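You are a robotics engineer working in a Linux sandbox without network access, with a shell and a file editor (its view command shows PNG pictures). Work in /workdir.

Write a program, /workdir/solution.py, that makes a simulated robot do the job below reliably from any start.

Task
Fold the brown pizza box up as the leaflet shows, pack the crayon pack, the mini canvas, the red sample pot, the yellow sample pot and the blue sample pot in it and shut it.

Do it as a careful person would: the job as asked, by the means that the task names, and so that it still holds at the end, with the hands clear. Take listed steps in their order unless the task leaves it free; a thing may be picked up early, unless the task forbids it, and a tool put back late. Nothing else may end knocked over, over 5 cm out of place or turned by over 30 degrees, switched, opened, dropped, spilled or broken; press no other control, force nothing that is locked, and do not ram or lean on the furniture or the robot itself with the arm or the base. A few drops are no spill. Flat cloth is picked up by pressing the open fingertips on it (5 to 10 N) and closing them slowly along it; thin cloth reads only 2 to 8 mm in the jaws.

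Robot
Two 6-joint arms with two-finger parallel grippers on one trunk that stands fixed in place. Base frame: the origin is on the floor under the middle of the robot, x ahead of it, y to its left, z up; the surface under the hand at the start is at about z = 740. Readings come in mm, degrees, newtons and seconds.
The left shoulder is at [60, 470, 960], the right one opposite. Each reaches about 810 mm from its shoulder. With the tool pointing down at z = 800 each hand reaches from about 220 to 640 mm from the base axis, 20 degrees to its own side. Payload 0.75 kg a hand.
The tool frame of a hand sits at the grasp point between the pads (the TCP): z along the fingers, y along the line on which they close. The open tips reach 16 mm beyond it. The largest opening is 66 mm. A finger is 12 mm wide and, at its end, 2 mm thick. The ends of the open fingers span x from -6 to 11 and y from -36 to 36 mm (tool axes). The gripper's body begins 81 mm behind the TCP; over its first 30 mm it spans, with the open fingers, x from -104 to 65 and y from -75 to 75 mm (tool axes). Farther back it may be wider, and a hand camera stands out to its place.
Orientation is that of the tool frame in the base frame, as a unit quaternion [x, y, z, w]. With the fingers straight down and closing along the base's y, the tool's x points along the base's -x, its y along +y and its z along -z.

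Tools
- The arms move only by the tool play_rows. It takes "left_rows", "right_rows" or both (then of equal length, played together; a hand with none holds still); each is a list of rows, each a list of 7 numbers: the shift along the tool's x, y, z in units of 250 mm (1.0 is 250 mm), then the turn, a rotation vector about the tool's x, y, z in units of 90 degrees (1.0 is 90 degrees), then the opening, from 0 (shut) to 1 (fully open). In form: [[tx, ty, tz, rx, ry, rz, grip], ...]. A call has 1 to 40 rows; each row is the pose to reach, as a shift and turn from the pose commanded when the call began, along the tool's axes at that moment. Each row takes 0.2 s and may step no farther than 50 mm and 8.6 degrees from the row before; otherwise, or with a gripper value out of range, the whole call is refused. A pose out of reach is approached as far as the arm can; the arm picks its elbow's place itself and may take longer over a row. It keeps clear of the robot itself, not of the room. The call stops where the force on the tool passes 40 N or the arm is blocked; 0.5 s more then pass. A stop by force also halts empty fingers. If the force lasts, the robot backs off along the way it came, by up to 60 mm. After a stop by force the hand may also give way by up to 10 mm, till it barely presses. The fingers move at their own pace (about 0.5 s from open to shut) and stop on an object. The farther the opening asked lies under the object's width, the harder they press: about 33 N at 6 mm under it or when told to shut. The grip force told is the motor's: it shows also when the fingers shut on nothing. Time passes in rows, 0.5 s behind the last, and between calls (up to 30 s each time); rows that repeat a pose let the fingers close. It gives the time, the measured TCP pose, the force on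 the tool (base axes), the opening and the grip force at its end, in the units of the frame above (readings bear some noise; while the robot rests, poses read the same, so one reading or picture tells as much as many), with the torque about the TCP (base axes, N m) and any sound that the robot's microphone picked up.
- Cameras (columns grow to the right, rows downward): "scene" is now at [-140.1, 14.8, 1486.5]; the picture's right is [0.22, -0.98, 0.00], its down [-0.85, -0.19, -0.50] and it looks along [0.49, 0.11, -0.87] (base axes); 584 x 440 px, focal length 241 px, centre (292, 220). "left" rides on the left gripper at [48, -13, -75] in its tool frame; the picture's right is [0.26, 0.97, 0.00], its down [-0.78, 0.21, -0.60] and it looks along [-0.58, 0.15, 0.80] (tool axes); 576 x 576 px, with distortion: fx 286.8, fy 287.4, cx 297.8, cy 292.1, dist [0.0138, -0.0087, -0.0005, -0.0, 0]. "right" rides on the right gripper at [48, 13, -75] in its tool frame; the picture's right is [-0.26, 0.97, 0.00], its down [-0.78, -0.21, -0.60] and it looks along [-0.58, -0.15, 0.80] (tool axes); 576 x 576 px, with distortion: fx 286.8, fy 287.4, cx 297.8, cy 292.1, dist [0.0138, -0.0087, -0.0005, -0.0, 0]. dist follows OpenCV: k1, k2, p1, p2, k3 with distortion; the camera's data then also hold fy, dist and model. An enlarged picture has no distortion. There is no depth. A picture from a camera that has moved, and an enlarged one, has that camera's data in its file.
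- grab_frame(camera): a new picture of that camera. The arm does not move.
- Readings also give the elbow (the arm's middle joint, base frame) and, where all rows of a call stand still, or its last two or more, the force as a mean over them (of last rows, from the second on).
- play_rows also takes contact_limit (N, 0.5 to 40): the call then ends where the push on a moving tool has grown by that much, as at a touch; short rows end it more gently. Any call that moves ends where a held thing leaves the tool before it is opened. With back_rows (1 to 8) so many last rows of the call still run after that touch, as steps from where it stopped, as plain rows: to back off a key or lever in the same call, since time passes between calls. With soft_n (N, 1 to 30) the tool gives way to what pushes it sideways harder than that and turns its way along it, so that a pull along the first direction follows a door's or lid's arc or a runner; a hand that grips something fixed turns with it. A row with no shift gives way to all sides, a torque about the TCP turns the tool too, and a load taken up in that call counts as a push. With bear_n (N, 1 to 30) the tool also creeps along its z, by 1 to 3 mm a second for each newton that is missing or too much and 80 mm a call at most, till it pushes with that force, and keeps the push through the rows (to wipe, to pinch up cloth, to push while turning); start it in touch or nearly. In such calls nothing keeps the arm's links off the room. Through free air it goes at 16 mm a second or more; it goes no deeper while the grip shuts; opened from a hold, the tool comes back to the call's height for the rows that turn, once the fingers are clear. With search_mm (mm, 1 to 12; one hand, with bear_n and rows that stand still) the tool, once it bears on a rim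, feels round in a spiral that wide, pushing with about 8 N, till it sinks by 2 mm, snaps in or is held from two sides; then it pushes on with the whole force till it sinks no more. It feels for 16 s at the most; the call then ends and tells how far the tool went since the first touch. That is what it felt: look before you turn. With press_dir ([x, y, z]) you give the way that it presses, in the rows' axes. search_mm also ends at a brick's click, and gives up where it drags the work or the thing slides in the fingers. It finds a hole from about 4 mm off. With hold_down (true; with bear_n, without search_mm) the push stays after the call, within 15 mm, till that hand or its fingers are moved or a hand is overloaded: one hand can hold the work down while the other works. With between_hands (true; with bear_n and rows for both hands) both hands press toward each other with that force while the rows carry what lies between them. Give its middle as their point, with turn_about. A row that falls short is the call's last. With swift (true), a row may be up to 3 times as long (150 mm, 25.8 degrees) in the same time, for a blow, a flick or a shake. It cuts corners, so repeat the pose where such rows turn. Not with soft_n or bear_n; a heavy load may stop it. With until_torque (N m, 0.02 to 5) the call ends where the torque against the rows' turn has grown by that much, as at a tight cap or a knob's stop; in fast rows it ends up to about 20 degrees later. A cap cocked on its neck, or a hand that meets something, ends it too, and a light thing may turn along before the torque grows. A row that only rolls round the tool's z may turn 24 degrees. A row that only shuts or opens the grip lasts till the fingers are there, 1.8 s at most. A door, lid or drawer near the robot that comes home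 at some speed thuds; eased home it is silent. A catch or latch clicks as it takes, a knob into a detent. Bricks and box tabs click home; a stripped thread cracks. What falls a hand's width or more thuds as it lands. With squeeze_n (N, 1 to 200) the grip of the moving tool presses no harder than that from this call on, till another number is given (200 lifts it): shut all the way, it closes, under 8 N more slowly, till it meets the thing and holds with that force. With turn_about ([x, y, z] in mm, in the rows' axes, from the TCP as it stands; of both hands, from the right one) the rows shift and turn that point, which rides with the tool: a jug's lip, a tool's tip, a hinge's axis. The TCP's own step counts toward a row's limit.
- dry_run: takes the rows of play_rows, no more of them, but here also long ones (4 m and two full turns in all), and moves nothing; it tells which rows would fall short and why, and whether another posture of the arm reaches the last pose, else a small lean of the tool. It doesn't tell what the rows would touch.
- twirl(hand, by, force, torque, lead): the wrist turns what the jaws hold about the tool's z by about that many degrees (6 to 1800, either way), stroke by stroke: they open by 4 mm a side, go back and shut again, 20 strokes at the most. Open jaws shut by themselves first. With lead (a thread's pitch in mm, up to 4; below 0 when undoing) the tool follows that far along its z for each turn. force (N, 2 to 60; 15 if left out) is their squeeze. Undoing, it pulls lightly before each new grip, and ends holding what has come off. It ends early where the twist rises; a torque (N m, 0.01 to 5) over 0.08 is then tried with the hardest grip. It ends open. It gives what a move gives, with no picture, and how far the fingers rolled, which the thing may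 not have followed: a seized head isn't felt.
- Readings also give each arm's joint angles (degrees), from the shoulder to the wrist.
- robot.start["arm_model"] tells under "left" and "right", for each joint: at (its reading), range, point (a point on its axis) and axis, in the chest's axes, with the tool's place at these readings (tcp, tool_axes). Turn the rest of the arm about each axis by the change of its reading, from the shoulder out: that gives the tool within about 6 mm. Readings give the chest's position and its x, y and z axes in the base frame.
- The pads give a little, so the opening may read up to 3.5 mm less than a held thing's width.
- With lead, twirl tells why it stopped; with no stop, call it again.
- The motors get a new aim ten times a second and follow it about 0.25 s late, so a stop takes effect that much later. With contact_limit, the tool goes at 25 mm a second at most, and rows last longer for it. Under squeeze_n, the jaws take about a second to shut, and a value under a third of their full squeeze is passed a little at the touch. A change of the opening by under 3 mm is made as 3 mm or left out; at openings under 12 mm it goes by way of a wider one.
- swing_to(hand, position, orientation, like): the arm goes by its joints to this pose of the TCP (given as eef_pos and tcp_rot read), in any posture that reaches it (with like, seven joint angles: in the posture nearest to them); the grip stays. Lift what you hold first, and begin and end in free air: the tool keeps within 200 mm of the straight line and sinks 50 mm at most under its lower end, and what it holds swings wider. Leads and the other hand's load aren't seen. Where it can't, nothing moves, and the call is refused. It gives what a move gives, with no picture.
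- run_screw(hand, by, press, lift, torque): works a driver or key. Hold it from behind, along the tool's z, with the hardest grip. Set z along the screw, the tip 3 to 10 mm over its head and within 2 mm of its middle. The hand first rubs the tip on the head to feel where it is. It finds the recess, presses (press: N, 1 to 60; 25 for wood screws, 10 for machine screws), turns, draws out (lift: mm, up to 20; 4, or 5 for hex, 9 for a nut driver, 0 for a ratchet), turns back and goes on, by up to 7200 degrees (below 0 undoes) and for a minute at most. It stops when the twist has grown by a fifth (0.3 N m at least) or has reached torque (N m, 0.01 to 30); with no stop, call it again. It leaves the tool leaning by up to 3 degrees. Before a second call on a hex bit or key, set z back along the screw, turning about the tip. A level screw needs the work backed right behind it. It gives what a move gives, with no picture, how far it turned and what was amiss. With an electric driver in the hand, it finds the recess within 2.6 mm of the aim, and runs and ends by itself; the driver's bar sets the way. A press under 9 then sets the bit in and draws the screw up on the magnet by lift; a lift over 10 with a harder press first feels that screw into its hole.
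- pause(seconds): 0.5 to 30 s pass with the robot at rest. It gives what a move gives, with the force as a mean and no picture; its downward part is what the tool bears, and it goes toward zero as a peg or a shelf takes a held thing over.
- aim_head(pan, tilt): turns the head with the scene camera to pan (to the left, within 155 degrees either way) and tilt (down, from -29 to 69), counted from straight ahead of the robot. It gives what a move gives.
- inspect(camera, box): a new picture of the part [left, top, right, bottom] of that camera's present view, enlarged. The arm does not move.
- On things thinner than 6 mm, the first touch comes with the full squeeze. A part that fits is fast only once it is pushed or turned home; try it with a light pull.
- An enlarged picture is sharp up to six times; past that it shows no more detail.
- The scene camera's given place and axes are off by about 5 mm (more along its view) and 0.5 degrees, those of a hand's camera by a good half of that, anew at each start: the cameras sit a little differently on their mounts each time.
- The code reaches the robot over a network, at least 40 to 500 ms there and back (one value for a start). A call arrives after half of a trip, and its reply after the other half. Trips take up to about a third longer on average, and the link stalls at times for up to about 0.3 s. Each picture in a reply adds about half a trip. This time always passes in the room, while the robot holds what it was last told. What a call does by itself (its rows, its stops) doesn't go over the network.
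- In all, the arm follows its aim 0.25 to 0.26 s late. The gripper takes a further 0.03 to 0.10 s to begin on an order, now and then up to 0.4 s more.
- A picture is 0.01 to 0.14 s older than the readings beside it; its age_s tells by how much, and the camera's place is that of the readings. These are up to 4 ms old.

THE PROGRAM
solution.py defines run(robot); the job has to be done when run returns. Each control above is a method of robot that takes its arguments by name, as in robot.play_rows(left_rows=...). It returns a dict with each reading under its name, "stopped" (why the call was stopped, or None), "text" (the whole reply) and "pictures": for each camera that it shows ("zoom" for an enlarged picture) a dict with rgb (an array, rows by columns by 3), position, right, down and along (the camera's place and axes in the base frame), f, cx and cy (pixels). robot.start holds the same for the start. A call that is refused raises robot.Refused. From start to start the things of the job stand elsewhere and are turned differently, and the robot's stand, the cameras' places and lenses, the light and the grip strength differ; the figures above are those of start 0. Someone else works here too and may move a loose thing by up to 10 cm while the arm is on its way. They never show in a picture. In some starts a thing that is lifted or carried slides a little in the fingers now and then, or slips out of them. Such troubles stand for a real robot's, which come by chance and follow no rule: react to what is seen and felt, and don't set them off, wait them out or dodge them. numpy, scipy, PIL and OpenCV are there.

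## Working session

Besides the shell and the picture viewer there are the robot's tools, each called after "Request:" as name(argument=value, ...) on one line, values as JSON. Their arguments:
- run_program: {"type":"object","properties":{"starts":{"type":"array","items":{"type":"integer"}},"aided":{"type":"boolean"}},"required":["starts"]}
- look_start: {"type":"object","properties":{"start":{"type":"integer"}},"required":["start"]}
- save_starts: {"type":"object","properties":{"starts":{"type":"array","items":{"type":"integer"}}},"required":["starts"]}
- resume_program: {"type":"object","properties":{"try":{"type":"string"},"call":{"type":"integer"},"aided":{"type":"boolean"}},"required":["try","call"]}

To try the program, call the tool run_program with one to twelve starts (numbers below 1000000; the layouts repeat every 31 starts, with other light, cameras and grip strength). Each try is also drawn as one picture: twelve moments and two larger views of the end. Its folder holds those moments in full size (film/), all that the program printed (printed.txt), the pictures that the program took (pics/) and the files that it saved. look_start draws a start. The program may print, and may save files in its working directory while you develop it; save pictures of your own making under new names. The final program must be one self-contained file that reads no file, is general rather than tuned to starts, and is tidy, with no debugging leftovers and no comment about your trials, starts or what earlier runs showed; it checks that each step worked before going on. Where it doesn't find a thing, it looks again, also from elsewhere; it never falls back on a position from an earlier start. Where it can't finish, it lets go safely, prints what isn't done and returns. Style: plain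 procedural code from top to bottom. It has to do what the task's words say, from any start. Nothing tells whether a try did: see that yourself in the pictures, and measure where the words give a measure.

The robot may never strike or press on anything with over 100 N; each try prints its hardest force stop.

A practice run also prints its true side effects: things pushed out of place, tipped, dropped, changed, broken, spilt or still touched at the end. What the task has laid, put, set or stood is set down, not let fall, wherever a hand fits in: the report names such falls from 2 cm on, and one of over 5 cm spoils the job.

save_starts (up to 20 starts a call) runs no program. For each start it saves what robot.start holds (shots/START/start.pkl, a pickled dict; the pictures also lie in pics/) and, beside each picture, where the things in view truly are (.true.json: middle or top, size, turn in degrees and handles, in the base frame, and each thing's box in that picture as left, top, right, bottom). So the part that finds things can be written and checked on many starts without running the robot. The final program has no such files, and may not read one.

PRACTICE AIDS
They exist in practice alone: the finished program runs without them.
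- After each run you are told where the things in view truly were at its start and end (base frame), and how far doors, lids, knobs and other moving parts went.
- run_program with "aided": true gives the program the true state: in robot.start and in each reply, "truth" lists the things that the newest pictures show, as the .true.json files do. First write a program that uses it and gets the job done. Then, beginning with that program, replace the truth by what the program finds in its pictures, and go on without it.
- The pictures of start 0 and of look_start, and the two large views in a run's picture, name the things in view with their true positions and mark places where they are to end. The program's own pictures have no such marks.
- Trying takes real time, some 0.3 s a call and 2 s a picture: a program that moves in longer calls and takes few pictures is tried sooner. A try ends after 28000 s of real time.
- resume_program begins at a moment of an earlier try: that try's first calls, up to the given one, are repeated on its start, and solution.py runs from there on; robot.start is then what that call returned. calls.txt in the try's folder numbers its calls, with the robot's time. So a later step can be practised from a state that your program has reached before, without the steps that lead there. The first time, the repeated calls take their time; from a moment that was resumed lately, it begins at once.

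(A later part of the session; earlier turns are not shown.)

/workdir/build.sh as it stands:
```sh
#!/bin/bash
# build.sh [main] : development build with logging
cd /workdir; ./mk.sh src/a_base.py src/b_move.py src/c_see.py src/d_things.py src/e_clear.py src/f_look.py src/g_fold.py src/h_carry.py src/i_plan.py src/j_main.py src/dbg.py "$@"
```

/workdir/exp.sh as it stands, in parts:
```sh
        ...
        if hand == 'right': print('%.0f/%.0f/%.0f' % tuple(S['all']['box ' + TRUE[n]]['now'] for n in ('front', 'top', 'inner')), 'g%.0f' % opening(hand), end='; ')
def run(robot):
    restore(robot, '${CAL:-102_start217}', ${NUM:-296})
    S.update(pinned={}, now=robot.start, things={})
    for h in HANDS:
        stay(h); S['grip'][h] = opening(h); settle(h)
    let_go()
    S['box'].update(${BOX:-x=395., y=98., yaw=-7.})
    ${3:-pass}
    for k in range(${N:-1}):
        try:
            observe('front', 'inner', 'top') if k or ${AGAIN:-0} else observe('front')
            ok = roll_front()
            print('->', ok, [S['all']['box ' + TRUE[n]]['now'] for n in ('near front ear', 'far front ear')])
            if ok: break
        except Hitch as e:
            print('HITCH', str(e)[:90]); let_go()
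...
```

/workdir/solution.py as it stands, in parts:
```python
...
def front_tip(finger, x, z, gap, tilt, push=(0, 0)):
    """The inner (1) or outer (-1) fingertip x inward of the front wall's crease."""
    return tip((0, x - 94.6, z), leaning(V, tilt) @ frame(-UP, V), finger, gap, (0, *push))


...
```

```bash
cd /workdir && cat src/g_fold.py
```

```text
# ---------------------------------------------------------------- fingertips on the card

PINS = {  # hand, place on the card, heading and angle of the fingers' lean, force
    'near half of the base': ('right', (-45, -25), 70, 30, 26),
    'far half of the base': ('right', (38, -25), 80, 32, 26),
    'base from the front': ('right', (0, -75), 64, 30, 26),
    'base from the back': ('left', (0, 52), -90, 25, 19),
    'front of the base': ('left', (35, -57), -82, 30, 22),
    'near half of the lid': ('right', (-10, 165), 70, 30, 24),
    'far half of the lid': ('right', (20, 165), 64, 36, 24)}


def tip(point, R, side=0, gap=0., push=(0, 0, 0)):
    """The way point that puts a fingertip (side -1 or 1; 0 for midway) at a point, all given in the box's frame."""
    Q = rz(S['box']['yaw'])
    return at_box(point) - Q @ R @ vec(3, side * gap / 2, 16), Q @ R, gap, Q @ vec(*push)


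def tip_now(hand, side):
    p, R = pose(hand)
    return in_box(p + R @ vec(3, side * opening(hand) / 2, 16))


def leaning(toward, angle):
    """The turn that makes upright fingers point that much toward a level direction."""
    return turn(np.cross(UP, toward) * -angle)


def raised(point, height):
    return (point[0] + height * UP,) + tuple(point[1:3])


def angle_of(name):
    return S['box'].get(name, 0.)


def check_unmoved():
    if observe() > 12:
        raise Hitch('the box has been moved')


def pin_way(name):
    """The way down to a pin, with the lean turned aside where the wrist would otherwise come straight."""
    hand, at, toward, tilt, force = PINS[name]
    for aside in (0, 14, 28, 42):
        way = rz(toward + aside * SIDE[hand]) @ U
        R = leaning(way, tilt) @ frame(-UP, way * SIDE[hand])
        points = [tip((*at, z), R, push=-f * UP) for z, f in ((70, 0), (12, 0), (-1, 0), (-1, force))]
        if all(q is None or q[4] > 10 for q in (inverse(hand, *point[:2]) for point in points)):
            break
    return points


def pin(name):
    """Hold the card down on the table with one hand's shut fingers."""
    hand = PINS[name][0]
    if S['pinned'].get(hand) != name:
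        park(HANDS[hand == 'left'])
        lift_off(hand)
        travel(hand, *pin_way(name)[0])
        check_unmoved()
        move(hand, *pin_way(name)[1:], step=8, squeeze_n=200)
        S['pinned'][hand] = name
        st(hand, 'pin')
    check_unmoved()


def steer(hand, point, most=10.):
    """Go to a point against a load, learning the push that it takes."""
    p, R, gap, push = point
    for _ in range(3):
        move(hand, (p, R, gap, push), step=6)
        at, axes = pose(hand)
        miss = p + 16 * R[:, 2] - at - 16 * axes[:, 2]
        if norm(miss) < 2:
            return
        push = push + 0.6 * miss
        push *= min(1, most / norm(push))


def lead_along(hand, way):
    """Aim where the hand is, with the joints' friction taken up for a motion this way."""
    S['aim'][hand] = joints(hand)
    p, R = aim(hand)
    ahead = inverse(hand, p + way, R)
    if ahead is not None:
        S['lean'][hand] = np.clip((ahead - S['aim'][hand]) / 0.02, -1, 1)


# ---------------------------------------------------------------- sides, wings and flap

# A flat panel is first lifted by a point of its edge that is in line with the pin, so that the card does not twist
# away. The finger presses into the edge with one corner, the one that lies lowest as the hand leans along the edge.
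# The panel is then bent over at a point of its crease where the hands are clear of each other.
Fold = collections.namedtuple('Fold', 'hand pin edge into inner_finger corner skew firm crease inward length overbend least')
FOLDS = {
    'far side': Fold('left', 'near half of the base', (142.3, 10), -U, 1, V, 24, 12, (91, 65), -U, 51.3, 156, 82),
    'near side': Fold('left', 'far half of the base', (-142.3, 10), U, -1, V, 14, 12.5, (-91, 70), U, 51.3, 156, 82),
    'front': Fold('right', 'front of the base', (-90.5, -135), U, -1, -V, 9, 11, (0, -94.6), V, 52, None, 35),
    'far wing': Fold('left', 'near half of the lid', (131.5, 210), -U, 1, V, 22, 11.5, (87.5, 275), -U, 44, 162, 86),
    'near wing': Fold('left', 'far half of the lid', (-131.5, 215), U, -1, V, 9, 11.5, (-87.5, 280), U, 44, 162, 86),
    'flap': Fold('left', 'far half of the lid', (20, 373), -V, -1, -U, 5, 11.5, (0, 328.8), -V, 44.2, 105, 45)}


def fold_axes(f, lean):
    return leaning(f.into, lean) @ leaning(-f.corner, f.skew) @ frame(-UP, f.inner_finger * f.into)


def edge_way(f):
    """Down to the table just outside a panel's edge."""
    R = turn(np.cross(f.corner, f.into) * 10) @ fold_axes(f, 8)
    return [tip(vec(*f.edge, z) - 4.5 * f.into, R, -f.inner_finger, 66, -down * UP) for z, down in ((70, 0), (12, 0), (4, 0), (-1, 4))]


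def lift_by_edge(name):
    """Feel along the table for a flat panel's edge, press on that and swing it up, so that it stays ajar.
    A next try will press less firmly if the box has given way, more firmly if it has not, and bear differently on the table."""
    f, Q = FOLDS[name], rz(S['box']['yaw'])
    (firm, down), outer, edge = S['firm'].get(name, (f.firm, 9)), -f.inner_finger, vec(*f.edge, 0)
    travel(f.hand, *edge_way(f)[0])
    move(f.hand, *edge_way(f)[1:], step=10)
    felt, force = [tip_now(f.hand, outer)], firm
    while len(felt) < 6 and (felt[-1] - edge) @ f.into < 5:
        lead_along(f.hand, Q @ f.into)
        move(f.hand, raised(pose(f.hand), min(0, felt[0][2] - felt[-1][2])) + (66, Q @ (force * f.into - down * UP)), step=3)
        felt.append(tip_now(f.hand, outer))
        if (felt[-1] - felt[-2]) @ f.into < 0.6:
            if (edge - felt[-1]) @ f.into < 3:
                break
            force += 2
    log('feel', firm, down, *[vec((p - edge) @ f.into, p[2]).round(1) for p in felt])
    lead_along(f.hand, Q @ f.into)
    R, arm = Q.T @ pose(f.hand)[1], f.inward * ((edge + 6 * f.corner - vec(*f.crease, 0)) @ f.inward)
    way = [tip(felt[-1], R, outer, 66, firm * f.into - push * UP) for push in np.linspace(down + 1, 2, 9)]
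    for angle in (5, 14, 25, 37, 49, 60)[:6 if f.overbend else 5]:
        swing = turn(np.cross(UP, f.inward) * angle)
        way.append(tip(felt[-1] - arm + swing @ arm, R, outer, 66, swing @ (firm * f.into + 1.5 * UP)))
    move(f.hand, *way, step=12)
    p, R = pose(f.hand)
    move(f.hand, (p + Q @ (8 * UP - 12 * f.into), R), (p + Q @ (40 * UP - 25 * f.into), R))
    if name == 'front':
        park(f.hand)
    gave_way = observe(name, hand=f.hand) > 6
    S['firm'][name] = max(8, firm - 2.5) if gave_way else firm + 2 if firm < 16 else 10, S['random'].uniform(7, 13)


def bend_way(f, start):
    """From outside a panel that stands ajar by this angle, in under its edge and over with it."""
    def at(x, z, lean=0, push=(0, 0)):
        return tip(vec(*f.crease, z) + x * f.inward, fold_axes(f, lean), -f.inner_finger, 66, push[0] * f.inward + push[1] * UP)
    start, r = min(start, 50), f.length - (14 if f.overbend < 160 else 10)
    under = min(f.length * sin(start) + 1, 14)
    marks = [(-f.length - 6, 70, 6), (-f.length - 6, 14, 6), (-f.length - 6, f.length * sin(start) - under, 6, (0, -3 * (under < 14)))]
    for a in (start, start, *np.arange(start + 8, 51, 8)):
        push = 5 * cos(a), -5 * sin(a) - 2 * (a == start and under < 14)
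        marks.append((-f.length * cos(a), f.length * sin(a) - under, 6, push))
    marks += [(-r * cos(a), r * sin(a) + 1, 0, (0, -3 * (a > 120))) for a in (70, 90, *np.linspace(min(115, f.overbend), f.overbend, 3))]
    marks += [(min(0.6, -cos(f.overbend)) * r, 0.85 * r), (-25, r + 2), (-30, 110)]
    return [at(*mark) for mark in marks]


def fold(name):
    """Raise a panel and bend it over so far that it springs back to where it should stand."""
    f = FOLDS[name]
    pin(f.pin)
    if angle_of(name) < 8:
        lift_by_edge(name)
        if angle_of(name) < 4:
            return False
    if angle_of(name) > 0.7 * f.least:
        f = f._replace(overbend=min(f.overbend + 6, 166))
    way = bend_way(f, angle_of(name))
    travel(f.hand, *way[0])
    move(f.hand, way[1])
    move(f.hand, *way[2:-3], step=7)
    steer(f.hand, way[-4])
    call('pause', seconds=2)
    move(f.hand, *way[-3:], step=10)
    observe(name, hand=f.hand)
    return angle_of(name) >= f.least


# ---------------------------------------------------------------- ears

EARS = {'%s %s ear' % (END[end], wall): (end, side) for wall, side in (('back', 1), ('front', -1)) for end in (FAR, NEAR)}
EAR_PIN = {1: 'base from the front', -1: 'base from the back'}


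def ear_way(name, start=-27, depth=22):
    """One fingertip sweeps the ear round till it stands across the box; the other then bends it on into the box."""
    end, wall = EARS[name]
    side = -end * wall
    R = leaning(-wall * V, 22) @ frame(-UP, wall * U)
    marks = [(-1, start, -45, 66, 75), (-1, start, -45, 66, 13), (-1, 0, -47, 66, 13), (-1, 18, -43, 60, 13), (-1, 32, -29, 50, 13),
             (-1, 36, -10, 40, 13), (-1, 27, 3, 40, 13), (-1, 27, 3, 14, 13), (1, 39, -10, 14, 13), (1, 39, -10, 56, 13),
             (1, 40, 12, 47, 13), (1, 32, 30, 36, 13),
             (1, depth, 40, depth + 1.5, 13), (1, 32, 30, 40, 13), (1, 42, 12, 50, 13), (1, 42, -12, 55, 13), (1, 42, -12, 55, 105)]
    return [tip((end * (91 - x), wall * (92.2 - y), z), R, finger * side, gap) for finger, x, y, gap, z in marks]


def fold_ear(name):
    hand = 'left' if EARS[name][1] == 1 else 'right'
    pin(EAR_PIN[EARS[name][1]])
    way = ear_way(name, -27 if angle_of(name) < 15 else -14, 22 if angle_of(name) < 50 else 17)
    travel(hand, *way[0])
    for point, step in zip(way[1:13], (12, 8, 8, 8, 8, 6, 4, 6, 3, 6, 6, 6)):
        move(hand, point, step=step)
    call('pause', seconds=3)
    move(hand, *way[13:], step=12)
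    observe(name, PANELS[name][0], hand=hand)
    if angle_of(name) < 75:
        park(hand)
        observe(name)
    return angle_of(name) >= 75


# ---------------------------------------------------------------- the front wall

def front_tip(finger, x, z, gap, tilt, push=(0, 0)):
    """The inner (1) or outer (-1) fingertip x inward of the front wall's crease."""
    return tip((0, x - 94.6, z), leaning(V, tilt) @ frame(-UP, V), finger, gap, (0, *push))


def wall_way():
    marks = ((-116, 90, 40), (-114, 6, 40), (-97, 14, 40), (-85, 38, 40), (-62, 55, 40), (-35, 52, 30), (-2, 40, 15), (-40, 45, 15), (-70, 120, 15))
    return [front_tip(-1, x, z, 66, tilt) for x, z, tilt in marks]


def roll_way(begun=False):
    """The outer finger backs the front wall while the inner one draws the tongue over and down inside it. A straight
    tongue is pressed close to the wall on its way, so that it is the wall's top that folds first."""
    if begun:
        marks = [(-30, 135, 66, 40), (-30, 79, 66, 40), (10, 77, 66, 40), (48, 76, 66, 40, (2, -2)), (32, 52, 36, 25, (2, -2)),
                 (26, 40, 27, 0, (2, -2)), (26, 24, 27, 0, (2, -2)), (24, 7, 26, 0, (1, -3))]
    else:
        marks = [(-95, 125, 40, 40), (-90, 60, 40, 40), (-60, 78, 40, 40), (-30, 94, 40, 40), (-5, 99, 40, 40), (10, 96, 40, 40, (2, -1)),
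                 (18, 88, 40, 40, (2, -3)), (21, 77, 40, 40, (1, -3)), (21, 66, 38, 40, (0, -5)), (20, 57, 34, 40, (0, -5)),
                 (16, 53, 28, 40, (0, -7)), (12, 53, 22, 40, (0, -10)), (14, 54, 24, 40, (0, -4)), (21, 53, 33, 40, (0, -4)),
                 (36, 54, 50, 35, (0, -3)), (44, 40, 54, 25, (0, -3)), (40, 25, 47, 15, (0, -3)), (32, 14, 37, 6, (0, -3)), (25, 7, 29, 0, (0, -3))]
    marks += [(16, 7, 18, 0, (0, -1)), (9, 8, 10, 0), (5.5, 8, 3, 0), (5.5, 7, 6, 0, (0, -15)), (15, 14, 25, 0), (15, 100, 25, 0)]
    return [front_tip(1, *mark) for mark in marks]


def ridge_tip(x, z, tilt=0, inward=0, down=0):
    """The shut fingers' ends, lying across the top of the front wall."""
    return tip((0, x - 94.6, z), leaning(V, tilt) @ frame(-UP, -U), push=(0, inward, -down))


def ridge_way():
    return [ridge_tip(3, z, down=force) for z, force in ((100, 0), (57, 0), (53.5, 5), (53.5, 18), (58, 0), (120, 0))]


def crease_way():
    """Push a wall up whose roll has sprung open, and press its top flat."""
    return [ridge_tip(*mark) for mark in ((-60, 110, 35), (-52, 34, 35), (-8, 42, 35), (-7, 55, 35), (-2, 54, 35, 0, 2), (4, 54, 35, 1, 4),
                                          (2, 53, 20, 2, 15), (2, 53, 0, 1, 23), (1.5, 53, -10, 0, 25), (-10, 62), (-40, 110))]


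def raise_front():
    """Lift the front wall ajar by its edge, get a finger under its tongue and stand it up."""
    if angle_of('front') < 7:
        pin(FOLDS['front'].pin)
        lift_by_edge('front')
        if angle_of('front') < 6:
            return False
    pin('base from the back')
    way = wall_way()
    travel('right', *way[0])
    for point in way[1:7]:
        move('right', point, step=10)
    call('pause', seconds=2)
    move('right', *way[7:])
    observe('front', hand='right')
    return angle_of('front') > FOLDS['front'].least


def roll_front():
    """Roll the tongue over the front ears and press its tabs home."""
    pin('base from the back')
    S['heard'] = ''
    for way in (crease_way(), roll_way(True)) if angle_of('top') + angle_of('inner') > 60 else (roll_way(),):
        travel('right', *way[0])
        for point in way[1:]:
            move('right', point, step=6 if point is not way[-1] else 15, squeeze_n=200)
    S['box'].update(front=90., top=88., inner=92.)
    observe('front', hand='right')
    if angle_of('front') < 80:
        S['box'].update(top=55., inner=40.)
        observe('front', 'inner', 'top', hand='right')
        return False
    S['box'].update({name: 90. for name in ('front', 'top', 'inner', 'near side', 'far side', 'near front ear', 'far front ear')})
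    for _ in range(2):
        way = ridge_way()
        travel('right', *way[0])
        move('right', *way[1:4], step=8)
        move('right', *way[4:])
        if 'click' in S['heard']:
            return True
    return False


# ---------------------------------------------------------------- back wall and lid

BACK_CREASE = vec(0, 94.6, 0)


def front_grip_way():
    R = frame(-UP, V)
    return [tip((0, -92.2, z), R, 0, gap, -force * UP) for z, gap, force in ((90, 30, 0), (30, 30, 0), (30, 0, 0), (30, 0, 10))]


def wing_grip(angle, gap, back=0.):
    """The fingers about the near wing, with the back wall and the lid swung up by an angle."""
    swing, R = turn(U * angle), leaning(-V, 28) @ frame(-UP, -U)
    return tip(BACK_CREASE + swing @ (vec(-87.5, 170, 15) - back * R[:, 2]), swing @ R, 0, gap)


def behind(x, z):
    """The left hand's shut fingers, coming from behind the box, x ahead of the back wall's crease."""
    return tip(BACK_CREASE + vec(0, -x, z), leaning(-V, 48) @ frame(-UP, -U))


def under_lid(angle):
    return behind(-205 * cos(angle) - 5 * sin(angle), 205 * sin(angle) - 5 * cos(angle))


def on_lid(angle, along):
    return behind(along * sin(angle) - 3 * cos(angle), 53 + along * cos(angle) + 3 * sin(angle))


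def backstop_way():
    return [tip((0, v, z), leaning(V, 45) @ frame(-UP, U), 0, 66) for v, z in ((-140, 90), (-115, 35), (-100, 35))]


def cage(slope, along, under, forward_push=0., down=0.):
    """One fingertip lies on the lid, which is open by the slope; the other is along it and under it, at the flap."""
    ahead, below = vec(0, -cos(slope), sin(slope)), vec(0, -sin(slope), -cos(slope))
    upper, lower = 147 * ahead - below, along * ahead + under * below
    R = frame(np.cross(upper - lower, U), upper - lower)
    return tip(BACK_CREASE + 53 * UP + lower, R, -1, min(66, norm(upper - lower)), (0, forward_push, -down))


def tuck_way():
    return [cage(*mark) for mark in ((22, 192, 27), (21, 177, 28, 2), (16, 177, 28, 2), (12, 178, 27, 2, 1), (8, 179, 20, 1, 2),
                                     (7, 200, 15, 0, 2), (3, 208, 2, 0, 2), (-1.5, 210, -6, 0, 4))]


def grip_front():
    park('left')
    lift_off('right')
    travel('right', *front_grip_way()[0])
    check_unmoved()
    for point in front_grip_way()[1:]:
        move('right', point, squeeze_n=200)
    observe()


def raise_back():
    """Stand the back wall up with the lid on it; it then sinks back halfway."""
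    grip_front()
    if angle_of('back') < 15:
        travel('left', *wing_grip(0, 50, 80))
        move('left', wing_grip(0, 50))
        move('left', wing_grip(0, 0), squeeze_n=200)
        move('left', *[wing_grip(a, 0) for a in range(10, 71, 10)])
        call('pause', seconds=1)
        move('left', *[wing_grip(a, 0) for a in (60, 50, 40, 30, 24)])
        move('left', wing_grip(24, 50))
        move('left', wing_grip(24, 50, 70))
        observe('back')
    if angle_of('back') > 9:
        travel('left', *behind(-300, 170))
        move('left', behind(-300, 20), behind(-205, 20), *[under_lid(a) for a in (20, 30, 50, 70, 86, 94)])
        call('pause', seconds=1)
        move('left', *[under_lid(a) for a in (70, 55, 38, 24)], behind(-300, 60), behind(-310, 170), step=12)
    park('right')
    observe('back', 'lid')
    return angle_of('back') > 17


def shut_lid():
    """The left hand brings the lid down against the right; the right takes it over and tucks the flap in."""
    park('left')
    lift_off('right')
    observe('back', 'lid')
    travel('right', *backstop_way()[0])
    move('right', *backstop_way()[1:])
    travel('left', *behind(-300, 170))
    move('left', behind(-300, 50), under_lid(18), *[under_lid(a) for a in (30, 45, 55, 70, 86)], on_lid(15, 150))
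    for angle, along in ((30, 140), (40, 125), (50, 110), (60, 95), (67, 85)):
        move('left', on_lid(angle, along), step=8)
    S['box'].update(back=90., lid=65.)
    move('right', *backstop_way()[1::-1], raised(backstop_way()[0], 60))
    observe('lid', 'flap')
    travel('right', *raised(cage(23, 214, 27), 60))
    move('right', raised(cage(23, 214, 27), 30), cage(23, 208, 27), step=8)
    move('left', behind(40, 110), behind(-20, 80), behind(-15, 38), behind(-2, 38), step=10)
    observe('lid')
    for point in tuck_way():
        move('right', point, step=5)
        st('right', 'tuck')
    move('right', raised(pose('right'), 15), step=5)
    move('right', raised(pose('right'), 80))
    move('left', behind(-30, 38), behind(-50, 120))
    S['box'].update(back=90., lid=90., flap=88.)
    observe('lid', hand='right')
    return angle_of('lid') > 86
```

```bash
cd /workdir && cat > /tmp/v1.py <<'EOF'
def roll_way(begun=False, _old=roll_way):
    if begun: return _old(True)
    marks = [(-95, 125, 40, 40), (-90, 60, 40, 40), (-60, 78, 40, 40), (-30, 94, 40, 40), (-5, 99, 40, 40), (10, 96, 40, 40, (2, -1)),
             (18, 88, 40, 40, (2, -3)), (21, 77, 40, 40, (1, -3)), (21, 66, 36, 40, (0, -5)), (20, 57, 32, 40, (0, -5)),
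             (20, 53, 30, 40, (0, -5)),
             (32, 53, 43, 35, (0, -3)), (38, 41, 45, 25, (0, -3)), (36, 27, 41, 15, (0, -3)), (31, 14, 35, 6, (0, -3)), (25, 7, 28, 0, (0, -3))]
    marks += [(16, 7, 18, 0, (0, -1)), (9, 8, 10, 0), (5.5, 8, 3, 0), (5.5, 7, 6, 0, (0, -15)), (15, 14, 25, 0), (15, 100, 25, 0)]
    return [front_tip(1, *mark) for mark in marks]
EOF
sed -i 's#^def run(robot):#$(cat ${V:-/dev/null})\ndef run(robot):#' exp.sh && V=/tmp/v1.py ./exp.sh 1 0 && tail -32 solution.py | head -16
```

```text
    S['whole'] = grab('scene')

_front_tip, _move = front_tip, move
def front_tip(finger, x, z, *a, **k): return _front_tip(finger, x + 1, z + 0, *a, **k)
def move(hand, *a, **k):
    try: _move(hand, *a, **k)
    finally:
        if hand == 'right': print('%.0f/%.0f/%.0f' % tuple(S['all']['box ' + TRUE[n]]['now'] for n in ('front', 'top', 'inner')), 'g%.0f' % opening(hand), end='; ')
def roll_way(begun=False, _old=roll_way):
    if begun: return _old(True)
    marks = [(-95, 125, 40, 40), (-90, 60, 40, 40), (-60, 78, 40, 40), (-30, 94, 40, 40), (-5, 99, 40, 40), (10, 96, 40, 40, (2, -1)),
             (18, 88, 40, 40, (2, -3)), (21, 77, 40, 40, (1, -3)), (21, 66, 36, 40, (0, -5)), (20, 57, 32, 40, (0, -5)),
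             (20, 53, 30, 40, (0, -5)),
             (32, 53, 43, 35, (0, -3)), (38, 41, 45, 25, (0, -3)), (36, 27, 41, 15, (0, -3)), (31, 14, 35, 6, (0, -3)), (25, 7, 28, 0, (0, -3))]
    marks += [(16, 7, 18, 0, (0, -1)), (9, 8, 10, 0), (5.5, 8, 3, 0), (5.5, 7, 6, 0, (0, -15)), (15, 14, 25, 0), (15, 100, 25, 0)]
    return [front_tip(1, *mark) for mark in marks]
```

Request:
resume_program(try="101_start217", call=295, aided=true)

```text
start 217: the program ran to its end; ended at 814 s after 40 calls; force stops 0; side effects: kit box is still touched; picture: runs/112_start217/film.png
truly, at the start (base frame, mm): brown pizza box middle [403.0, 205.0, 741.0], turned -4.0 degrees; crayon pack middle [420.0, -183.0, 748.0], turned -54.0 degrees; brown pizza box inside top [403.0, 206.0, 742.0], turned -4.0 degrees; mini canvas middle [263.0, -33.0, 748.0], turned -91.0 degrees; red sample pot middle [569.0, -54.0, 749.0], turned 1.0 degrees; yellow sample pot middle [350.0, -59.0, 749.0], turned -64.0 degrees; blue sample pot middle [321.0, -125.0, 749.0], turned -11.0 degrees; brown pizza box left front ear middle [278.0, 92.0, 741.0], turned to -0.0 degrees (shut 90.0, open 0.0); brown pizza box front wall middle [395.0, 85.0, 741.0], turned to -0.0 degrees (shut 90.0, open 0.0); brown pizza box wall top middle [393.0, 56.0, 741.0], turned to -0.0 degrees (shut 90.0, open 0.0); brown pizza box inner wall middle [391.0, 28.0, 741.0], turned to -0.0 degrees (shut 90.0, open 0.0); brown pizza box left side middle [286.0, 213.0, 741.0], turned to 0.0 degrees (shut 90.0, open 0.0); brown pizza box right front ear middle [511.0, 76.0, 741.0], turned to -0.0 degrees (shut 90.0, open 0.0); brown pizza box right side middle [520.0, 197.0, 741.0], turned to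 0.0 degrees (shut 90.0, open 0.0); brown pizza box left back ear middle [295.0, 333.0, 741.0], turned to 0.0 degrees (shut 90.0, open 0.0); brown pizza box back wall middle [411.0, 325.0, 741.0], turned to -0.0 degrees (shut 90.0, open 0.0)
truly, at the end (base frame, mm): brown pizza box middle [394.0, 98.0, 741.0], turned -7.0 degrees; crayon pack middle [537.0, -117.0, 748.0], turned 91.0 degrees; brown pizza box inside top [395.0, 99.0, 742.0], turned -7.0 degrees; mini canvas middle [283.0, -192.0, 748.0], turned -90.0 degrees; red sample pot middle [569.0, -54.0, 749.0], turned 1.0 degrees; yellow sample pot middle [513.0, -189.0, 749.0], turned -94.0 degrees; blue sample pot middle [369.0, -190.0, 749.0], turned -26.0 degrees; brown pizza box back wall middle [409.0, 218.0, 741.0], turned to 0.5 degrees (shut 90.0, open 0.0); brown pizza box right back ear middle [469.0, 182.0, 767.0], turned to 90.0 degrees (shut 90.0, open 0.0); brown pizza box left back ear middle [343.0, 198.0, 767.0], turned to 89.5 degrees (shut 90.0, open 0.0); brown pizza box wall top middle [383.0, 6.0, 793.0], turned to 90.1 degrees (shut 90.0, open 0.0); brown pizza box right side middle [485.0, 87.0, 767.0], turned to 89.2 degrees (shut 90.0, open 0.0); brown pizza box inner wall middle [383.0, 9.0, 767.0], turned to 89.1 degrees (shut 90.0, open 0.0); brown pizza box front wall middle [383.0, 4.0, 767.0], turned to 89.5 degrees (shut 90.0, open 0.0); brown pizza box left side middle [304.0, 110.0, 767.0], turned to 89.2 degrees (shut 90.0, open 0.0); brown pizza box left front ear middle [321.0, 14.0, 767.0], turned to 89.6 degrees (shut 90.0, open 0.0)
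truly, parts that move: brown pizza box left front ear turns from 90 (shut) to 0 (open) degrees: -0 at the start, -0 to 92.1 on the way, 89.6 at the end; brown pizza box front wall turns from 90 (shut) to 0 (open) degrees: -0 at the start, -0 to 90.5 on the way, 89.5 at the end; brown pizza box wall top turns from 90 (shut) to 0 (open) degrees: -0 at the start, -0 to 101.5 on the way, 90.1 at the end; brown pizza box inner wall turns from 90 (shut) to 0 (open) degrees: -0 at the start, -0 to 106.6 on the way, 89.1 at the end; brown pizza box left side turns from 90 (shut) to 0 (open) degrees: 0 at the start, 0 to 89.2 on the way, 89.2 at the end; brown pizza box right front ear turns from 90 (shut) to 0 (open) degrees: -0 at the start, -0 to 90.5 on the way, 89.6 at the end; brown pizza box right side turns from 90 (shut) to 0 (open) degrees: 0 at the start, 0 to 90 on the way, 89.2 at the end; brown pizza box left back ear turns from 90 (shut) to 0 (open) degrees: 0 at the start, 0 to 89.6 on the way, 89.5 at the end
45/1/1 g66; 45/1/1 g66; 44/1/1 g40; 54/1/1 g40; 72/2/2 g40; 86/3/3 g40; 90/9/8 g40; 90/18/14 g40; 90/32/13 g40; 88/58/12 g36; 81/91/12 g31; 83/92/12 g31; 90/84/12 g43; 90/98/15 g46; 90/100/30 g40; 90/102/45 g35; 90/101/54 g29; 89/94/70 g19; 89/75/100 g11; 90/74/107 g6; 90/82/98 g6; 90/83/96 g25; 90/83/96 g25; 89/90/89 g0; 90/90/89 g0; -> True [89.6, 89.6]
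```

```bash
cd /workdir && V=/tmp/v1.py ./exp.sh 3 0
```

```text
(no output)
```

Request:
resume_program(try="101_start217", call=295, aided=true)

```text
start 217: the program ran to its end; ended at 816 s after 40 calls; force stops 0; side effects: kit box is still touched; picture: runs/113_start217/film.png
truly, at the start (base frame, mm): brown pizza box middle [403.0, 205.0, 741.0], turned -4.0 degrees; crayon pack middle [420.0, -183.0, 748.0], turned -54.0 degrees; brown pizza box inside top [403.0, 206.0, 742.0], turned -4.0 degrees; mini canvas middle [263.0, -33.0, 748.0], turned -91.0 degrees; red sample pot middle [569.0, -54.0, 749.0], turned 1.0 degrees; yellow sample pot middle [350.0, -59.0, 749.0], turned -64.0 degrees; blue sample pot middle [321.0, -125.0, 749.0], turned -11.0 degrees; brown pizza box left front ear middle [278.0, 92.0, 741.0], turned to -0.0 degrees (shut 90.0, open 0.0); brown pizza box front wall middle [395.0, 85.0, 741.0], turned to -0.0 degrees (shut 90.0, open 0.0); brown pizza box wall top middle [393.0, 56.0, 741.0], turned to -0.0 degrees (shut 90.0, open 0.0); brown pizza box inner wall middle [391.0, 28.0, 741.0], turned to -0.0 degrees (shut 90.0, open 0.0); brown pizza box left side middle [286.0, 213.0, 741.0], turned to 0.0 degrees (shut 90.0, open 0.0); brown pizza box right front ear middle [511.0, 76.0, 741.0], turned to -0.0 degrees (shut 90.0, open 0.0); brown pizza box right side middle [520.0, 197.0, 741.0], turned to 0.0 degrees (shut 90.0, open 0.0); brown pizza box left back ear middle [295.0, 333.0, 741.0], turned to 0.0 degrees (shut 90.0, open 0.0); brown pizza box back wall middle [411.0, 325.0, 741.0], turned to -0.0 degrees (shut 90.0, open 0.0)
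truly, at the end (base frame, mm): brown pizza box middle [395.0, 99.0, 741.0], turned -7.0 degrees; crayon pack middle [537.0, -117.0, 748.0], turned 91.0 degrees; brown pizza box inside top [395.0, 100.0, 742.0], turned -7.0 degrees; mini canvas middle [283.0, -192.0, 748.0], turned -90.0 degrees; red sample pot middle [569.0, -54.0, 749.0], turned 1.0 degrees; yellow sample pot middle [513.0, -189.0, 749.0], turned -94.0 degrees; blue sample pot middle [369.0, -190.0, 749.0], turned -26.0 degrees; brown pizza box back wall middle [410.0, 219.0, 741.0], turned to 0.2 degrees (shut 90.0, open 0.0); brown pizza box right back ear middle [470.0, 183.0, 767.0], turned to 90.0 degrees (shut 90.0, open 0.0); brown pizza box left back ear middle [344.0, 199.0, 767.0], turned to 89.5 degrees (shut 90.0, open 0.0); brown pizza box wall top middle [384.0, 7.0, 793.0], turned to 90.3 degrees (shut 90.0, open 0.0); brown pizza box right side middle [486.0, 88.0, 767.0], turned to 89.8 degrees (shut 90.0, open 0.0); brown pizza box left side middle [305.0, 111.0, 767.0], turned to 90.0 degrees (shut 90.0, open 0.0); brown pizza box front wall middle [383.0, 5.0, 767.0], turned to 89.5 degrees (shut 90.0, open 0.0); brown pizza box left front ear middle [322.0, 15.0, 767.0], turned to 89.6 degrees (shut 90.0, open 0.0); brown pizza box right front ear middle [445.0, 0.0, 767.0], turned to 89.6 degrees (shut 90.0, open 0.0)
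truly, parts that move: brown pizza box left front ear turns from 90 (shut) to 0 (open) degrees: -0 at the start, -0 to 92.2 on the way, 89.6 at the end; brown pizza box front wall turns from 90 (shut) to 0 (open) degrees: -0 at the start, -0 to 90.6 on the way, 89.5 at the end; brown pizza box wall top turns from 90 (shut) to 0 (open) degrees: -0 at the start, -0 to 102.2 on the way, 90.3 at the end; brown pizza box inner wall turns from 90 (shut) to 0 (open) degrees: -0 at the start, -0 to 107.2 on the way, 88.9 at the end; brown pizza box left side turns from 90 (shut) to 0 (open) degrees: 0 at the start, 0 to 90 on the way, 90 at the end; brown pizza box right front ear turns from 90 (shut) to 0 (open) degrees: -0 at the start, -0 to 90.5 on the way, 89.6 at the end; brown pizza box right side turns from 90 (shut) to 0 (open) degrees: 0 at the start, 0 to 90 on the way, 89.8 at the end; brown pizza box left back ear turns from 90 (shut) to 0 (open) degrees: 0 at the start, 0 to 89.6 on the way, 89.5 at the end
45/1/1 g66; 45/1/1 g66; 44/1/1 g40; 56/1/1 g40; 73/2/2 g40; 87/4/3 g40; 90/10/9 g40; 91/20/14 g39; 90/34/13 g40; 88/61/12 g37; 84/91/11 g32; 87/94/9 g30; 90/89/6 g43; 90/100/10 g46; 90/102/26 g41; 90/102/43 g35; 90/102/53 g27; 89/98/65 g20; 89/77/96 g12; 90/73/107 g6; 90/88/92 g7; 90/88/91 g24; 90/88/91 g24; 90/90/89 g0; 90/90/89 g0; -> True [89.6, 89.6]
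```

```bash
cd /workdir && V=/tmp/v1.py ./exp.sh -3 0
```

```text
(no output)
```

Request:
resume_program(try="101_start217", call=295, aided=true)

```text
start 217: the program ran to its end; ended at 813 s after 40 calls; force stops 0; side effects: kit box is still touched; picture: runs/114_start217/film.png
truly, at the start (base frame, mm): brown pizza box middle [403.0, 205.0, 741.0], turned -4.0 degrees; crayon pack middle [420.0, -183.0, 748.0], turned -54.0 degrees; brown pizza box inside top [403.0, 206.0, 742.0], turned -4.0 degrees; mini canvas middle [263.0, -33.0, 748.0], turned -91.0 degrees; red sample pot middle [569.0, -54.0, 749.0], turned 1.0 degrees; yellow sample pot middle [350.0, -59.0, 749.0], turned -64.0 degrees; blue sample pot middle [321.0, -125.0, 749.0], turned -11.0 degrees; brown pizza box left front ear middle [278.0, 92.0, 741.0], turned to -0.0 degrees (shut 90.0, open 0.0); brown pizza box front wall middle [395.0, 85.0, 741.0], turned to -0.0 degrees (shut 90.0, open 0.0); brown pizza box wall top middle [393.0, 56.0, 741.0], turned to -0.0 degrees (shut 90.0, open 0.0); brown pizza box inner wall middle [391.0, 28.0, 741.0], turned to -0.0 degrees (shut 90.0, open 0.0); brown pizza box left side middle [286.0, 213.0, 741.0], turned to 0.0 degrees (shut 90.0, open 0.0); brown pizza box right front ear middle [511.0, 76.0, 741.0], turned to -0.0 degrees (shut 90.0, open 0.0); brown pizza box right side middle [520.0, 197.0, 741.0], turned to 0.0 degrees (shut 90.0, open 0.0); brown pizza box left back ear middle [295.0, 333.0, 741.0], turned to 0.0 degrees (shut 90.0, open 0.0); brown pizza box back wall middle [411.0, 325.0, 741.0], turned to -0.0 degrees (shut 90.0, open 0.0)
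truly, at the end (base frame, mm): brown pizza box middle [395.0, 97.0, 741.0], turned -7.0 degrees; crayon pack middle [537.0, -117.0, 748.0], turned 91.0 degrees; brown pizza box inside top [395.0, 99.0, 742.0], turned -7.0 degrees; mini canvas middle [283.0, -192.0, 748.0], turned -90.0 degrees; red sample pot middle [569.0, -54.0, 749.0], turned 1.0 degrees; yellow sample pot middle [513.0, -189.0, 749.0], turned -94.0 degrees; blue sample pot middle [369.0, -190.0, 749.0], turned -26.0 degrees; brown pizza box back wall middle [410.0, 217.0, 741.0], turned to 0.2 degrees (shut 90.0, open 0.0); brown pizza box right back ear middle [470.0, 181.0, 767.0], turned to 90.0 degrees (shut 90.0, open 0.0); brown pizza box left back ear middle [344.0, 197.0, 767.0], turned to 89.5 degrees (shut 90.0, open 0.0); brown pizza box wall top middle [384.0, 6.0, 793.0], turned to 90.4 degrees (shut 90.0, open 0.0); brown pizza box right side middle [486.0, 86.0, 767.0], turned to 89.8 degrees (shut 90.0, open 0.0); brown pizza box front wall middle [383.0, 3.0, 767.0], turned to 89.5 degrees (shut 90.0, open 0.0); brown pizza box left side middle [305.0, 109.0, 767.0], turned to 90.0 degrees (shut 90.0, open 0.0); brown pizza box left front ear middle [322.0, 14.0, 767.0], turned to 89.6 degrees (shut 90.0, open 0.0); brown pizza box right front ear middle [445.0, -2.0, 767.0], turned to 89.6 degrees (shut 90.0, open 0.0)
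truly, parts that move: brown pizza box left front ear turns from 90 (shut) to 0 (open) degrees: -0 at the start, -0 to 93.5 on the way, 89.6 at the end; brown pizza box front wall turns from 90 (shut) to 0 (open) degrees: -0 at the start, -0 to 90.5 on the way, 89.5 at the end; brown pizza box wall top turns from 90 (shut) to 0 (open) degrees: -0 at the start, -0 to 101.7 on the way, 90.4 at the end; brown pizza box inner wall turns from 90 (shut) to 0 (open) degrees: -0 at the start, -0 to 106.8 on the way, 88.8 at the end; brown pizza box left side turns from 90 (shut) to 0 (open) degrees: 0 at the start, 0 to 90 on the way, 90 at the end; brown pizza box right front ear turns from 90 (shut) to 0 (open) degrees: -0 at the start, -0 to 90.8 on the way, 89.6 at the end; brown pizza box right side turns from 90 (shut) to 0 (open) degrees: 0 at the start, 0 to 90 on the way, 89.8 at the end; brown pizza box left back ear turns from 90 (shut) to 0 (open) degrees: 0 at the start, 0 to 89.6 on the way, 89.5 at the end
45/1/1 g66; 45/1/1 g66; 44/1/1 g40; 53/1/1 g40; 70/2/2 g40; 84/3/3 g40; 90/6/6 g40; 90/14/13 g39; 90/26/13 g40; 90/46/11 g37; 85/84/11 g32; 85/93/10 g30; 90/91/7 g43; 90/101/12 g46; 90/102/30 g40; 90/102/48 g35; 90/102/58 g28; 89/97/68 g20; 89/77/97 g12; 90/74/107 g6; 90/86/94 g5; 90/87/93 g25; 90/87/93 g25; 89/90/89 g0; 90/90/89 g0; -> True [89.6, 89.6]
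```

```bash
cd /workdir && V=/tmp/v1.py ./exp.sh 2 -3
```

```text
(no output)
```

Request:
resume_program(try="101_start217", call=295, aided=true)

```text
start 217: the program ran to its end; ended at 818 s after 43 calls; force stops 0; side effects: kit box is still touched; picture: runs/115_start217/film.png
truly, at the start (base frame, mm): brown pizza box middle [403.0, 205.0, 741.0], turned -4.0 degrees; crayon pack middle [420.0, -183.0, 748.0], turned -54.0 degrees; brown pizza box inside top [403.0, 206.0, 742.0], turned -4.0 degrees; mini canvas middle [263.0, -33.0, 748.0], turned -91.0 degrees; red sample pot middle [569.0, -54.0, 749.0], turned 1.0 degrees; yellow sample pot middle [350.0, -59.0, 749.0], turned -64.0 degrees; blue sample pot middle [321.0, -125.0, 749.0], turned -11.0 degrees; brown pizza box left front ear middle [278.0, 92.0, 741.0], turned to -0.0 degrees (shut 90.0, open 0.0); brown pizza box front wall middle [395.0, 85.0, 741.0], turned to -0.0 degrees (shut 90.0, open 0.0); brown pizza box wall top middle [393.0, 56.0, 741.0], turned to -0.0 degrees (shut 90.0, open 0.0); brown pizza box inner wall middle [391.0, 28.0, 741.0], turned to -0.0 degrees (shut 90.0, open 0.0); brown pizza box left side middle [286.0, 213.0, 741.0], turned to 0.0 degrees (shut 90.0, open 0.0); brown pizza box right front ear middle [511.0, 76.0, 741.0], turned to -0.0 degrees (shut 90.0, open 0.0); brown pizza box right side middle [520.0, 197.0, 741.0], turned to 0.0 degrees (shut 90.0, open 0.0); brown pizza box left back ear middle [295.0, 333.0, 741.0], turned to 0.0 degrees (shut 90.0, open 0.0); brown pizza box back wall middle [411.0, 325.0, 741.0], turned to -0.0 degrees (shut 90.0, open 0.0)
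truly, at the end (base frame, mm): brown pizza box middle [394.0, 100.0, 741.0], turned -7.0 degrees; crayon pack middle [537.0, -117.0, 748.0], turned 91.0 degrees; brown pizza box inside top [395.0, 101.0, 742.0], turned -7.0 degrees; mini canvas middle [283.0, -192.0, 748.0], turned -90.0 degrees; red sample pot middle [569.0, -54.0, 749.0], turned 1.0 degrees; yellow sample pot middle [513.0, -189.0, 749.0], turned -94.0 degrees; blue sample pot middle [369.0, -190.0, 749.0], turned -26.0 degrees; brown pizza box back wall middle [409.0, 219.0, 741.0], turned to 0.2 degrees (shut 90.0, open 0.0); brown pizza box right back ear middle [469.0, 183.0, 767.0], turned to 90.0 degrees (shut 90.0, open 0.0); brown pizza box left back ear middle [343.0, 199.0, 767.0], turned to 89.5 degrees (shut 90.0, open 0.0); brown pizza box wall top middle [383.0, 8.0, 793.0], turned to 89.9 degrees (shut 90.0, open 0.0); brown pizza box right side middle [485.0, 88.0, 767.0], turned to 89.7 degrees (shut 90.0, open 0.0); brown pizza box front wall middle [383.0, 5.0, 767.0], turned to 89.5 degrees (shut 90.0, open 0.0); brown pizza box left side middle [304.0, 111.0, 767.0], turned to 90.0 degrees (shut 90.0, open 0.0); brown pizza box left front ear middle [322.0, 15.0, 767.0], turned to 89.6 degrees (shut 90.0, open 0.0); brown pizza box right front ear middle [444.0, 0.0, 767.0], turned to 89.6 degrees (shut 90.0, open 0.0)
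truly, parts that move: brown pizza box left front ear turns from 90 (shut) to 0 (open) degrees: -0 at the start, -0 to 92.5 on the way, 89.6 at the end; brown pizza box front wall turns from 90 (shut) to 0 (open) degrees: -0 at the start, -0 to 90.5 on the way, 89.5 at the end; brown pizza box wall top turns from 90 (shut) to 0 (open) degrees: -0 at the start, -0 to 102.4 on the way, 89.9 at the end; brown pizza box inner wall turns from 90 (shut) to 0 (open) degrees: -0 at the start, -0 to 105.6 on the way, 89.3 at the end; brown pizza box left side turns from 90 (shut) to 0 (open) degrees: 0 at the start, 0 to 90 on the way, 90 at the end; brown pizza box right front ear turns from 90 (shut) to 0 (open) degrees: -0 at the start, -0 to 90.6 on the way, 89.6 at the end; brown pizza box right side turns from 90 (shut) to 0 (open) degrees: 0 at the start, 0 to 90.1 on the way, 89.7 at the end; brown pizza box left back ear turns from 90 (shut) to 0 (open) degrees: 0 at the start, 0 to 89.6 on the way, 89.5 at the end
45/1/1 g66; 45/1/1 g66; 45/1/1 g40; 54/1/1 g40; 72/2/2 g40; 87/3/3 g40; 90/10/9 g40; 90/21/13 g40; 90/36/13 g40; 86/70/12 g36; 84/92/10 g34; 85/93/11 g31; 90/95/7 g44; 90/102/13 g43; 90/102/31 g41; 90/102/45 g34; 90/102/53 g28; 89/98/65 g20; 89/76/98 g12; 90/75/106 g6; 90/87/93 g7; 90/87/92 g25; 90/87/92 g25; 89/90/89 g0; 90/90/89 g0; -> True [89.6, 89.6]
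```

```bash
cd /workdir && V=/tmp/v1.py ./exp.sh 2 3
```

```text
(no output)
```

Request:
resume_program(try="101_start217", call=295, aided=true)

```text
start 217: the program ran to its end; ended at 814 s after 40 calls; force stops 0; side effects: kit box is still touched; picture: runs/116_start217/film.png
truly, at the start (base frame, mm): brown pizza box middle [403.0, 205.0, 741.0], turned -4.0 degrees; crayon pack middle [420.0, -183.0, 748.0], turned -54.0 degrees; brown pizza box inside top [403.0, 206.0, 742.0], turned -4.0 degrees; mini canvas middle [263.0, -33.0, 748.0], turned -91.0 degrees; red sample pot middle [569.0, -54.0, 749.0], turned 1.0 degrees; yellow sample pot middle [350.0, -59.0, 749.0], turned -64.0 degrees; blue sample pot middle [321.0, -125.0, 749.0], turned -11.0 degrees; brown pizza box left front ear middle [278.0, 92.0, 741.0], turned to -0.0 degrees (shut 90.0, open 0.0); brown pizza box front wall middle [395.0, 85.0, 741.0], turned to -0.0 degrees (shut 90.0, open 0.0); brown pizza box wall top middle [393.0, 56.0, 741.0], turned to -0.0 degrees (shut 90.0, open 0.0); brown pizza box inner wall middle [391.0, 28.0, 741.0], turned to -0.0 degrees (shut 90.0, open 0.0); brown pizza box left side middle [286.0, 213.0, 741.0], turned to 0.0 degrees (shut 90.0, open 0.0); brown pizza box right front ear middle [511.0, 76.0, 741.0], turned to -0.0 degrees (shut 90.0, open 0.0); brown pizza box right side middle [520.0, 197.0, 741.0], turned to 0.0 degrees (shut 90.0, open 0.0); brown pizza box left back ear middle [295.0, 333.0, 741.0], turned to 0.0 degrees (shut 90.0, open 0.0); brown pizza box back wall middle [411.0, 325.0, 741.0], turned to -0.0 degrees (shut 90.0, open 0.0)
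truly, at the end (base frame, mm): brown pizza box middle [394.0, 99.0, 741.0], turned -7.0 degrees; crayon pack middle [537.0, -117.0, 748.0], turned 91.0 degrees; brown pizza box inside top [395.0, 100.0, 742.0], turned -7.0 degrees; mini canvas middle [283.0, -192.0, 748.0], turned -90.0 degrees; red sample pot middle [569.0, -54.0, 749.0], turned 1.0 degrees; yellow sample pot middle [513.0, -189.0, 749.0], turned -94.0 degrees; blue sample pot middle [369.0, -190.0, 749.0], turned -26.0 degrees; brown pizza box back wall middle [410.0, 219.0, 741.0], turned to 0.2 degrees (shut 90.0, open 0.0); brown pizza box right back ear middle [469.0, 182.0, 767.0], turned to 90.0 degrees (shut 90.0, open 0.0); brown pizza box left back ear middle [343.0, 199.0, 767.0], turned to 89.5 degrees (shut 90.0, open 0.0); brown pizza box wall top middle [383.0, 7.0, 793.0], turned to 90.7 degrees (shut 90.0, open 0.0); brown pizza box right side middle [485.0, 87.0, 767.0], turned to 89.9 degrees (shut 90.0, open 0.0); brown pizza box front wall middle [382.0, 5.0, 767.0], turned to 89.5 degrees (shut 90.0, open 0.0); brown pizza box left side middle [304.0, 110.0, 767.0], turned to 90.0 degrees (shut 90.0, open 0.0); brown pizza box left front ear middle [322.0, 15.0, 767.0], turned to 89.6 degrees (shut 90.0, open 0.0); brown pizza box right front ear middle [444.0, -1.0, 767.0], turned to 89.6 degrees (shut 90.0, open 0.0)
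truly, parts that move: brown pizza box left front ear turns from 90 (shut) to 0 (open) degrees: -0 at the start, -0 to 93.4 on the way, 89.6 at the end; brown pizza box front wall turns from 90 (shut) to 0 (open) degrees: -0 at the start, -0 to 90.6 on the way, 89.5 at the end; brown pizza box wall top turns from 90 (shut) to 0 (open) degrees: -0 at the start, -0 to 102.1 on the way, 90.7 at the end; brown pizza box inner wall turns from 90 (shut) to 0 (open) degrees: -0 at the start, -0 to 107.1 on the way, 88.5 at the end; brown pizza box left side turns from 90 (shut) to 0 (open) degrees: 0 at the start, 0 to 90 on the way, 90 at the end; brown pizza box right front ear turns from 90 (shut) to 0 (open) degrees: -0 at the start, -0 to 91.6 on the way, 89.6 at the end; brown pizza box right side turns from 90 (shut) to 0 (open) degrees: 0 at the start, 0 to 90 on the way, 89.9 at the end; brown pizza box left back ear turns from 90 (shut) to 0 (open) degrees: 0 at the start, 0 to 89.6 on the way, 89.5 at the end
45/1/1 g66; 45/1/1 g66; 45/1/1 g40; 55/1/1 g40; 72/2/2 g40; 86/4/3 g40; 90/8/8 g40; 90/17/14 g40; 91/29/13 g39; 90/51/12 g37; 84/83/11 g32; 87/86/8 g30; 90/84/7 g43; 90/98/10 g46; 90/102/23 g41; 90/102/42 g35; 90/102/52 g27; 89/97/66 g20; 89/78/94 g12; 90/73/107 g6; 90/88/92 g5; 90/88/91 g25; 90/88/91 g25; 89/91/88 g0; 90/91/88 g0; -> True [89.6, 89.6]
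```

```bash
cd /workdir && V=/tmp/v1.py ./exp.sh -3 3
```

```text
(no output)
```

Request:
resume_program(try="101_start217", call=295, aided=true)

```text
start 217: the program ran to its end; ended at 817 s after 42 calls; force stops 0; side effects: kit box is still touched; picture: runs/117_start217/film.png
truly, at the start (base frame, mm): brown pizza box middle [403.0, 205.0, 741.0], turned -4.0 degrees; crayon pack middle [420.0, -183.0, 748.0], turned -54.0 degrees; brown pizza box inside top [403.0, 206.0, 742.0], turned -4.0 degrees; mini canvas middle [263.0, -33.0, 748.0], turned -91.0 degrees; red sample pot middle [569.0, -54.0, 749.0], turned 1.0 degrees; yellow sample pot middle [350.0, -59.0, 749.0], turned -64.0 degrees; blue sample pot middle [321.0, -125.0, 749.0], turned -11.0 degrees; brown pizza box left front ear middle [278.0, 92.0, 741.0], turned to -0.0 degrees (shut 90.0, open 0.0); brown pizza box front wall middle [395.0, 85.0, 741.0], turned to -0.0 degrees (shut 90.0, open 0.0); brown pizza box wall top middle [393.0, 56.0, 741.0], turned to -0.0 degrees (shut 90.0, open 0.0); brown pizza box inner wall middle [391.0, 28.0, 741.0], turned to -0.0 degrees (shut 90.0, open 0.0); brown pizza box left side middle [286.0, 213.0, 741.0], turned to 0.0 degrees (shut 90.0, open 0.0); brown pizza box right front ear middle [511.0, 76.0, 741.0], turned to -0.0 degrees (shut 90.0, open 0.0); brown pizza box right side middle [520.0, 197.0, 741.0], turned to 0.0 degrees (shut 90.0, open 0.0); brown pizza box left back ear middle [295.0, 333.0, 741.0], turned to 0.0 degrees (shut 90.0, open 0.0); brown pizza box back wall middle [411.0, 325.0, 741.0], turned to -0.0 degrees (shut 90.0, open 0.0)
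truly, at the end (base frame, mm): brown pizza box middle [395.0, 94.0, 741.0], turned -8.0 degrees; crayon pack middle [537.0, -117.0, 748.0], turned 91.0 degrees; brown pizza box inside top [395.0, 96.0, 742.0], turned -8.0 degrees; mini canvas middle [283.0, -192.0, 748.0], turned -90.0 degrees; red sample pot middle [569.0, -54.0, 749.0], turned 1.0 degrees; yellow sample pot middle [513.0, -189.0, 749.0], turned -94.0 degrees; blue sample pot middle [369.0, -190.0, 749.0], turned -26.0 degrees; brown pizza box back wall middle [411.0, 214.0, 741.0], turned to 0.4 degrees (shut 90.0, open 0.0); brown pizza box left back ear middle [345.0, 195.0, 767.0], turned to 89.5 degrees (shut 90.0, open 0.0); brown pizza box right back ear middle [470.0, 177.0, 767.0], turned to 90.0 degrees (shut 90.0, open 0.0); brown pizza box wall top middle [382.0, 3.0, 793.0], turned to 90.3 degrees (shut 90.0, open 0.0); brown pizza box front wall middle [382.0, 0.0, 767.0], turned to 89.5 degrees (shut 90.0, open 0.0); brown pizza box left side middle [305.0, 107.0, 767.0], turned to 90.0 degrees (shut 90.0, open 0.0); brown pizza box right side middle [485.0, 82.0, 767.0], turned to 89.7 degrees (shut 90.0, open 0.0); brown pizza box left front ear middle [321.0, 11.0, 767.0], turned to 89.6 degrees (shut 90.0, open 0.0); brown pizza box right front ear middle [444.0, -6.0, 767.0], turned to 89.6 degrees (shut 90.0, open 0.0)
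truly, parts that move: brown pizza box left front ear turns from 90 (shut) to 0 (open) degrees: -0 at the start, -0 to 93 on the way, 89.6 at the end; brown pizza box front wall turns from 90 (shut) to 0 (open) degrees: -0 at the start, -0 to 90.6 on the way, 89.5 at the end; brown pizza box wall top turns from 90 (shut) to 0 (open) degrees: -0 at the start, -0 to 102.1 on the way, 90.3 at the end; brown pizza box inner wall turns from 90 (shut) to 0 (open) degrees: -0 at the start, -0 to 106.6 on the way, 88.9 at the end; brown pizza box left side turns from 90 (shut) to 0 (open) degrees: 0 at the start, 0 to 90 on the way, 90 at the end; brown pizza box right front ear turns from 90 (shut) to 0 (open) degrees: -0 at the start, -0 to 91.5 on the way, 89.6 at the end; brown pizza box right side turns from 90 (shut) to 0 (open) degrees: 0 at the start, 0 to 89.7 on the way, 89.7 at the end; brown pizza box left back ear turns from 90 (shut) to 0 (open) degrees: 0 at the start, 0 to 89.6 on the way, 89.5 at the end
45/1/1 g66; 45/1/1 g66; 44/1/1 g40; 53/1/1 g40; 71/2/2 g40; 84/3/3 g40; 90/6/5 g40; 90/13/12 g40; 91/23/13 g39; 90/41/12 g37; 86/77/10 g32; 84/88/9 g30; 90/85/7 g43; 90/100/11 g43; 90/102/27 g41; 90/102/46 g35; 90/102/56 g28; 89/90/77 g18; 89/78/95 g12; 90/74/107 g6; 90/89/92 g7; 90/88/91 g25; 90/88/91 g25; 90/90/89 g0; 90/90/89 g0; -> True [89.6, 89.6]
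```

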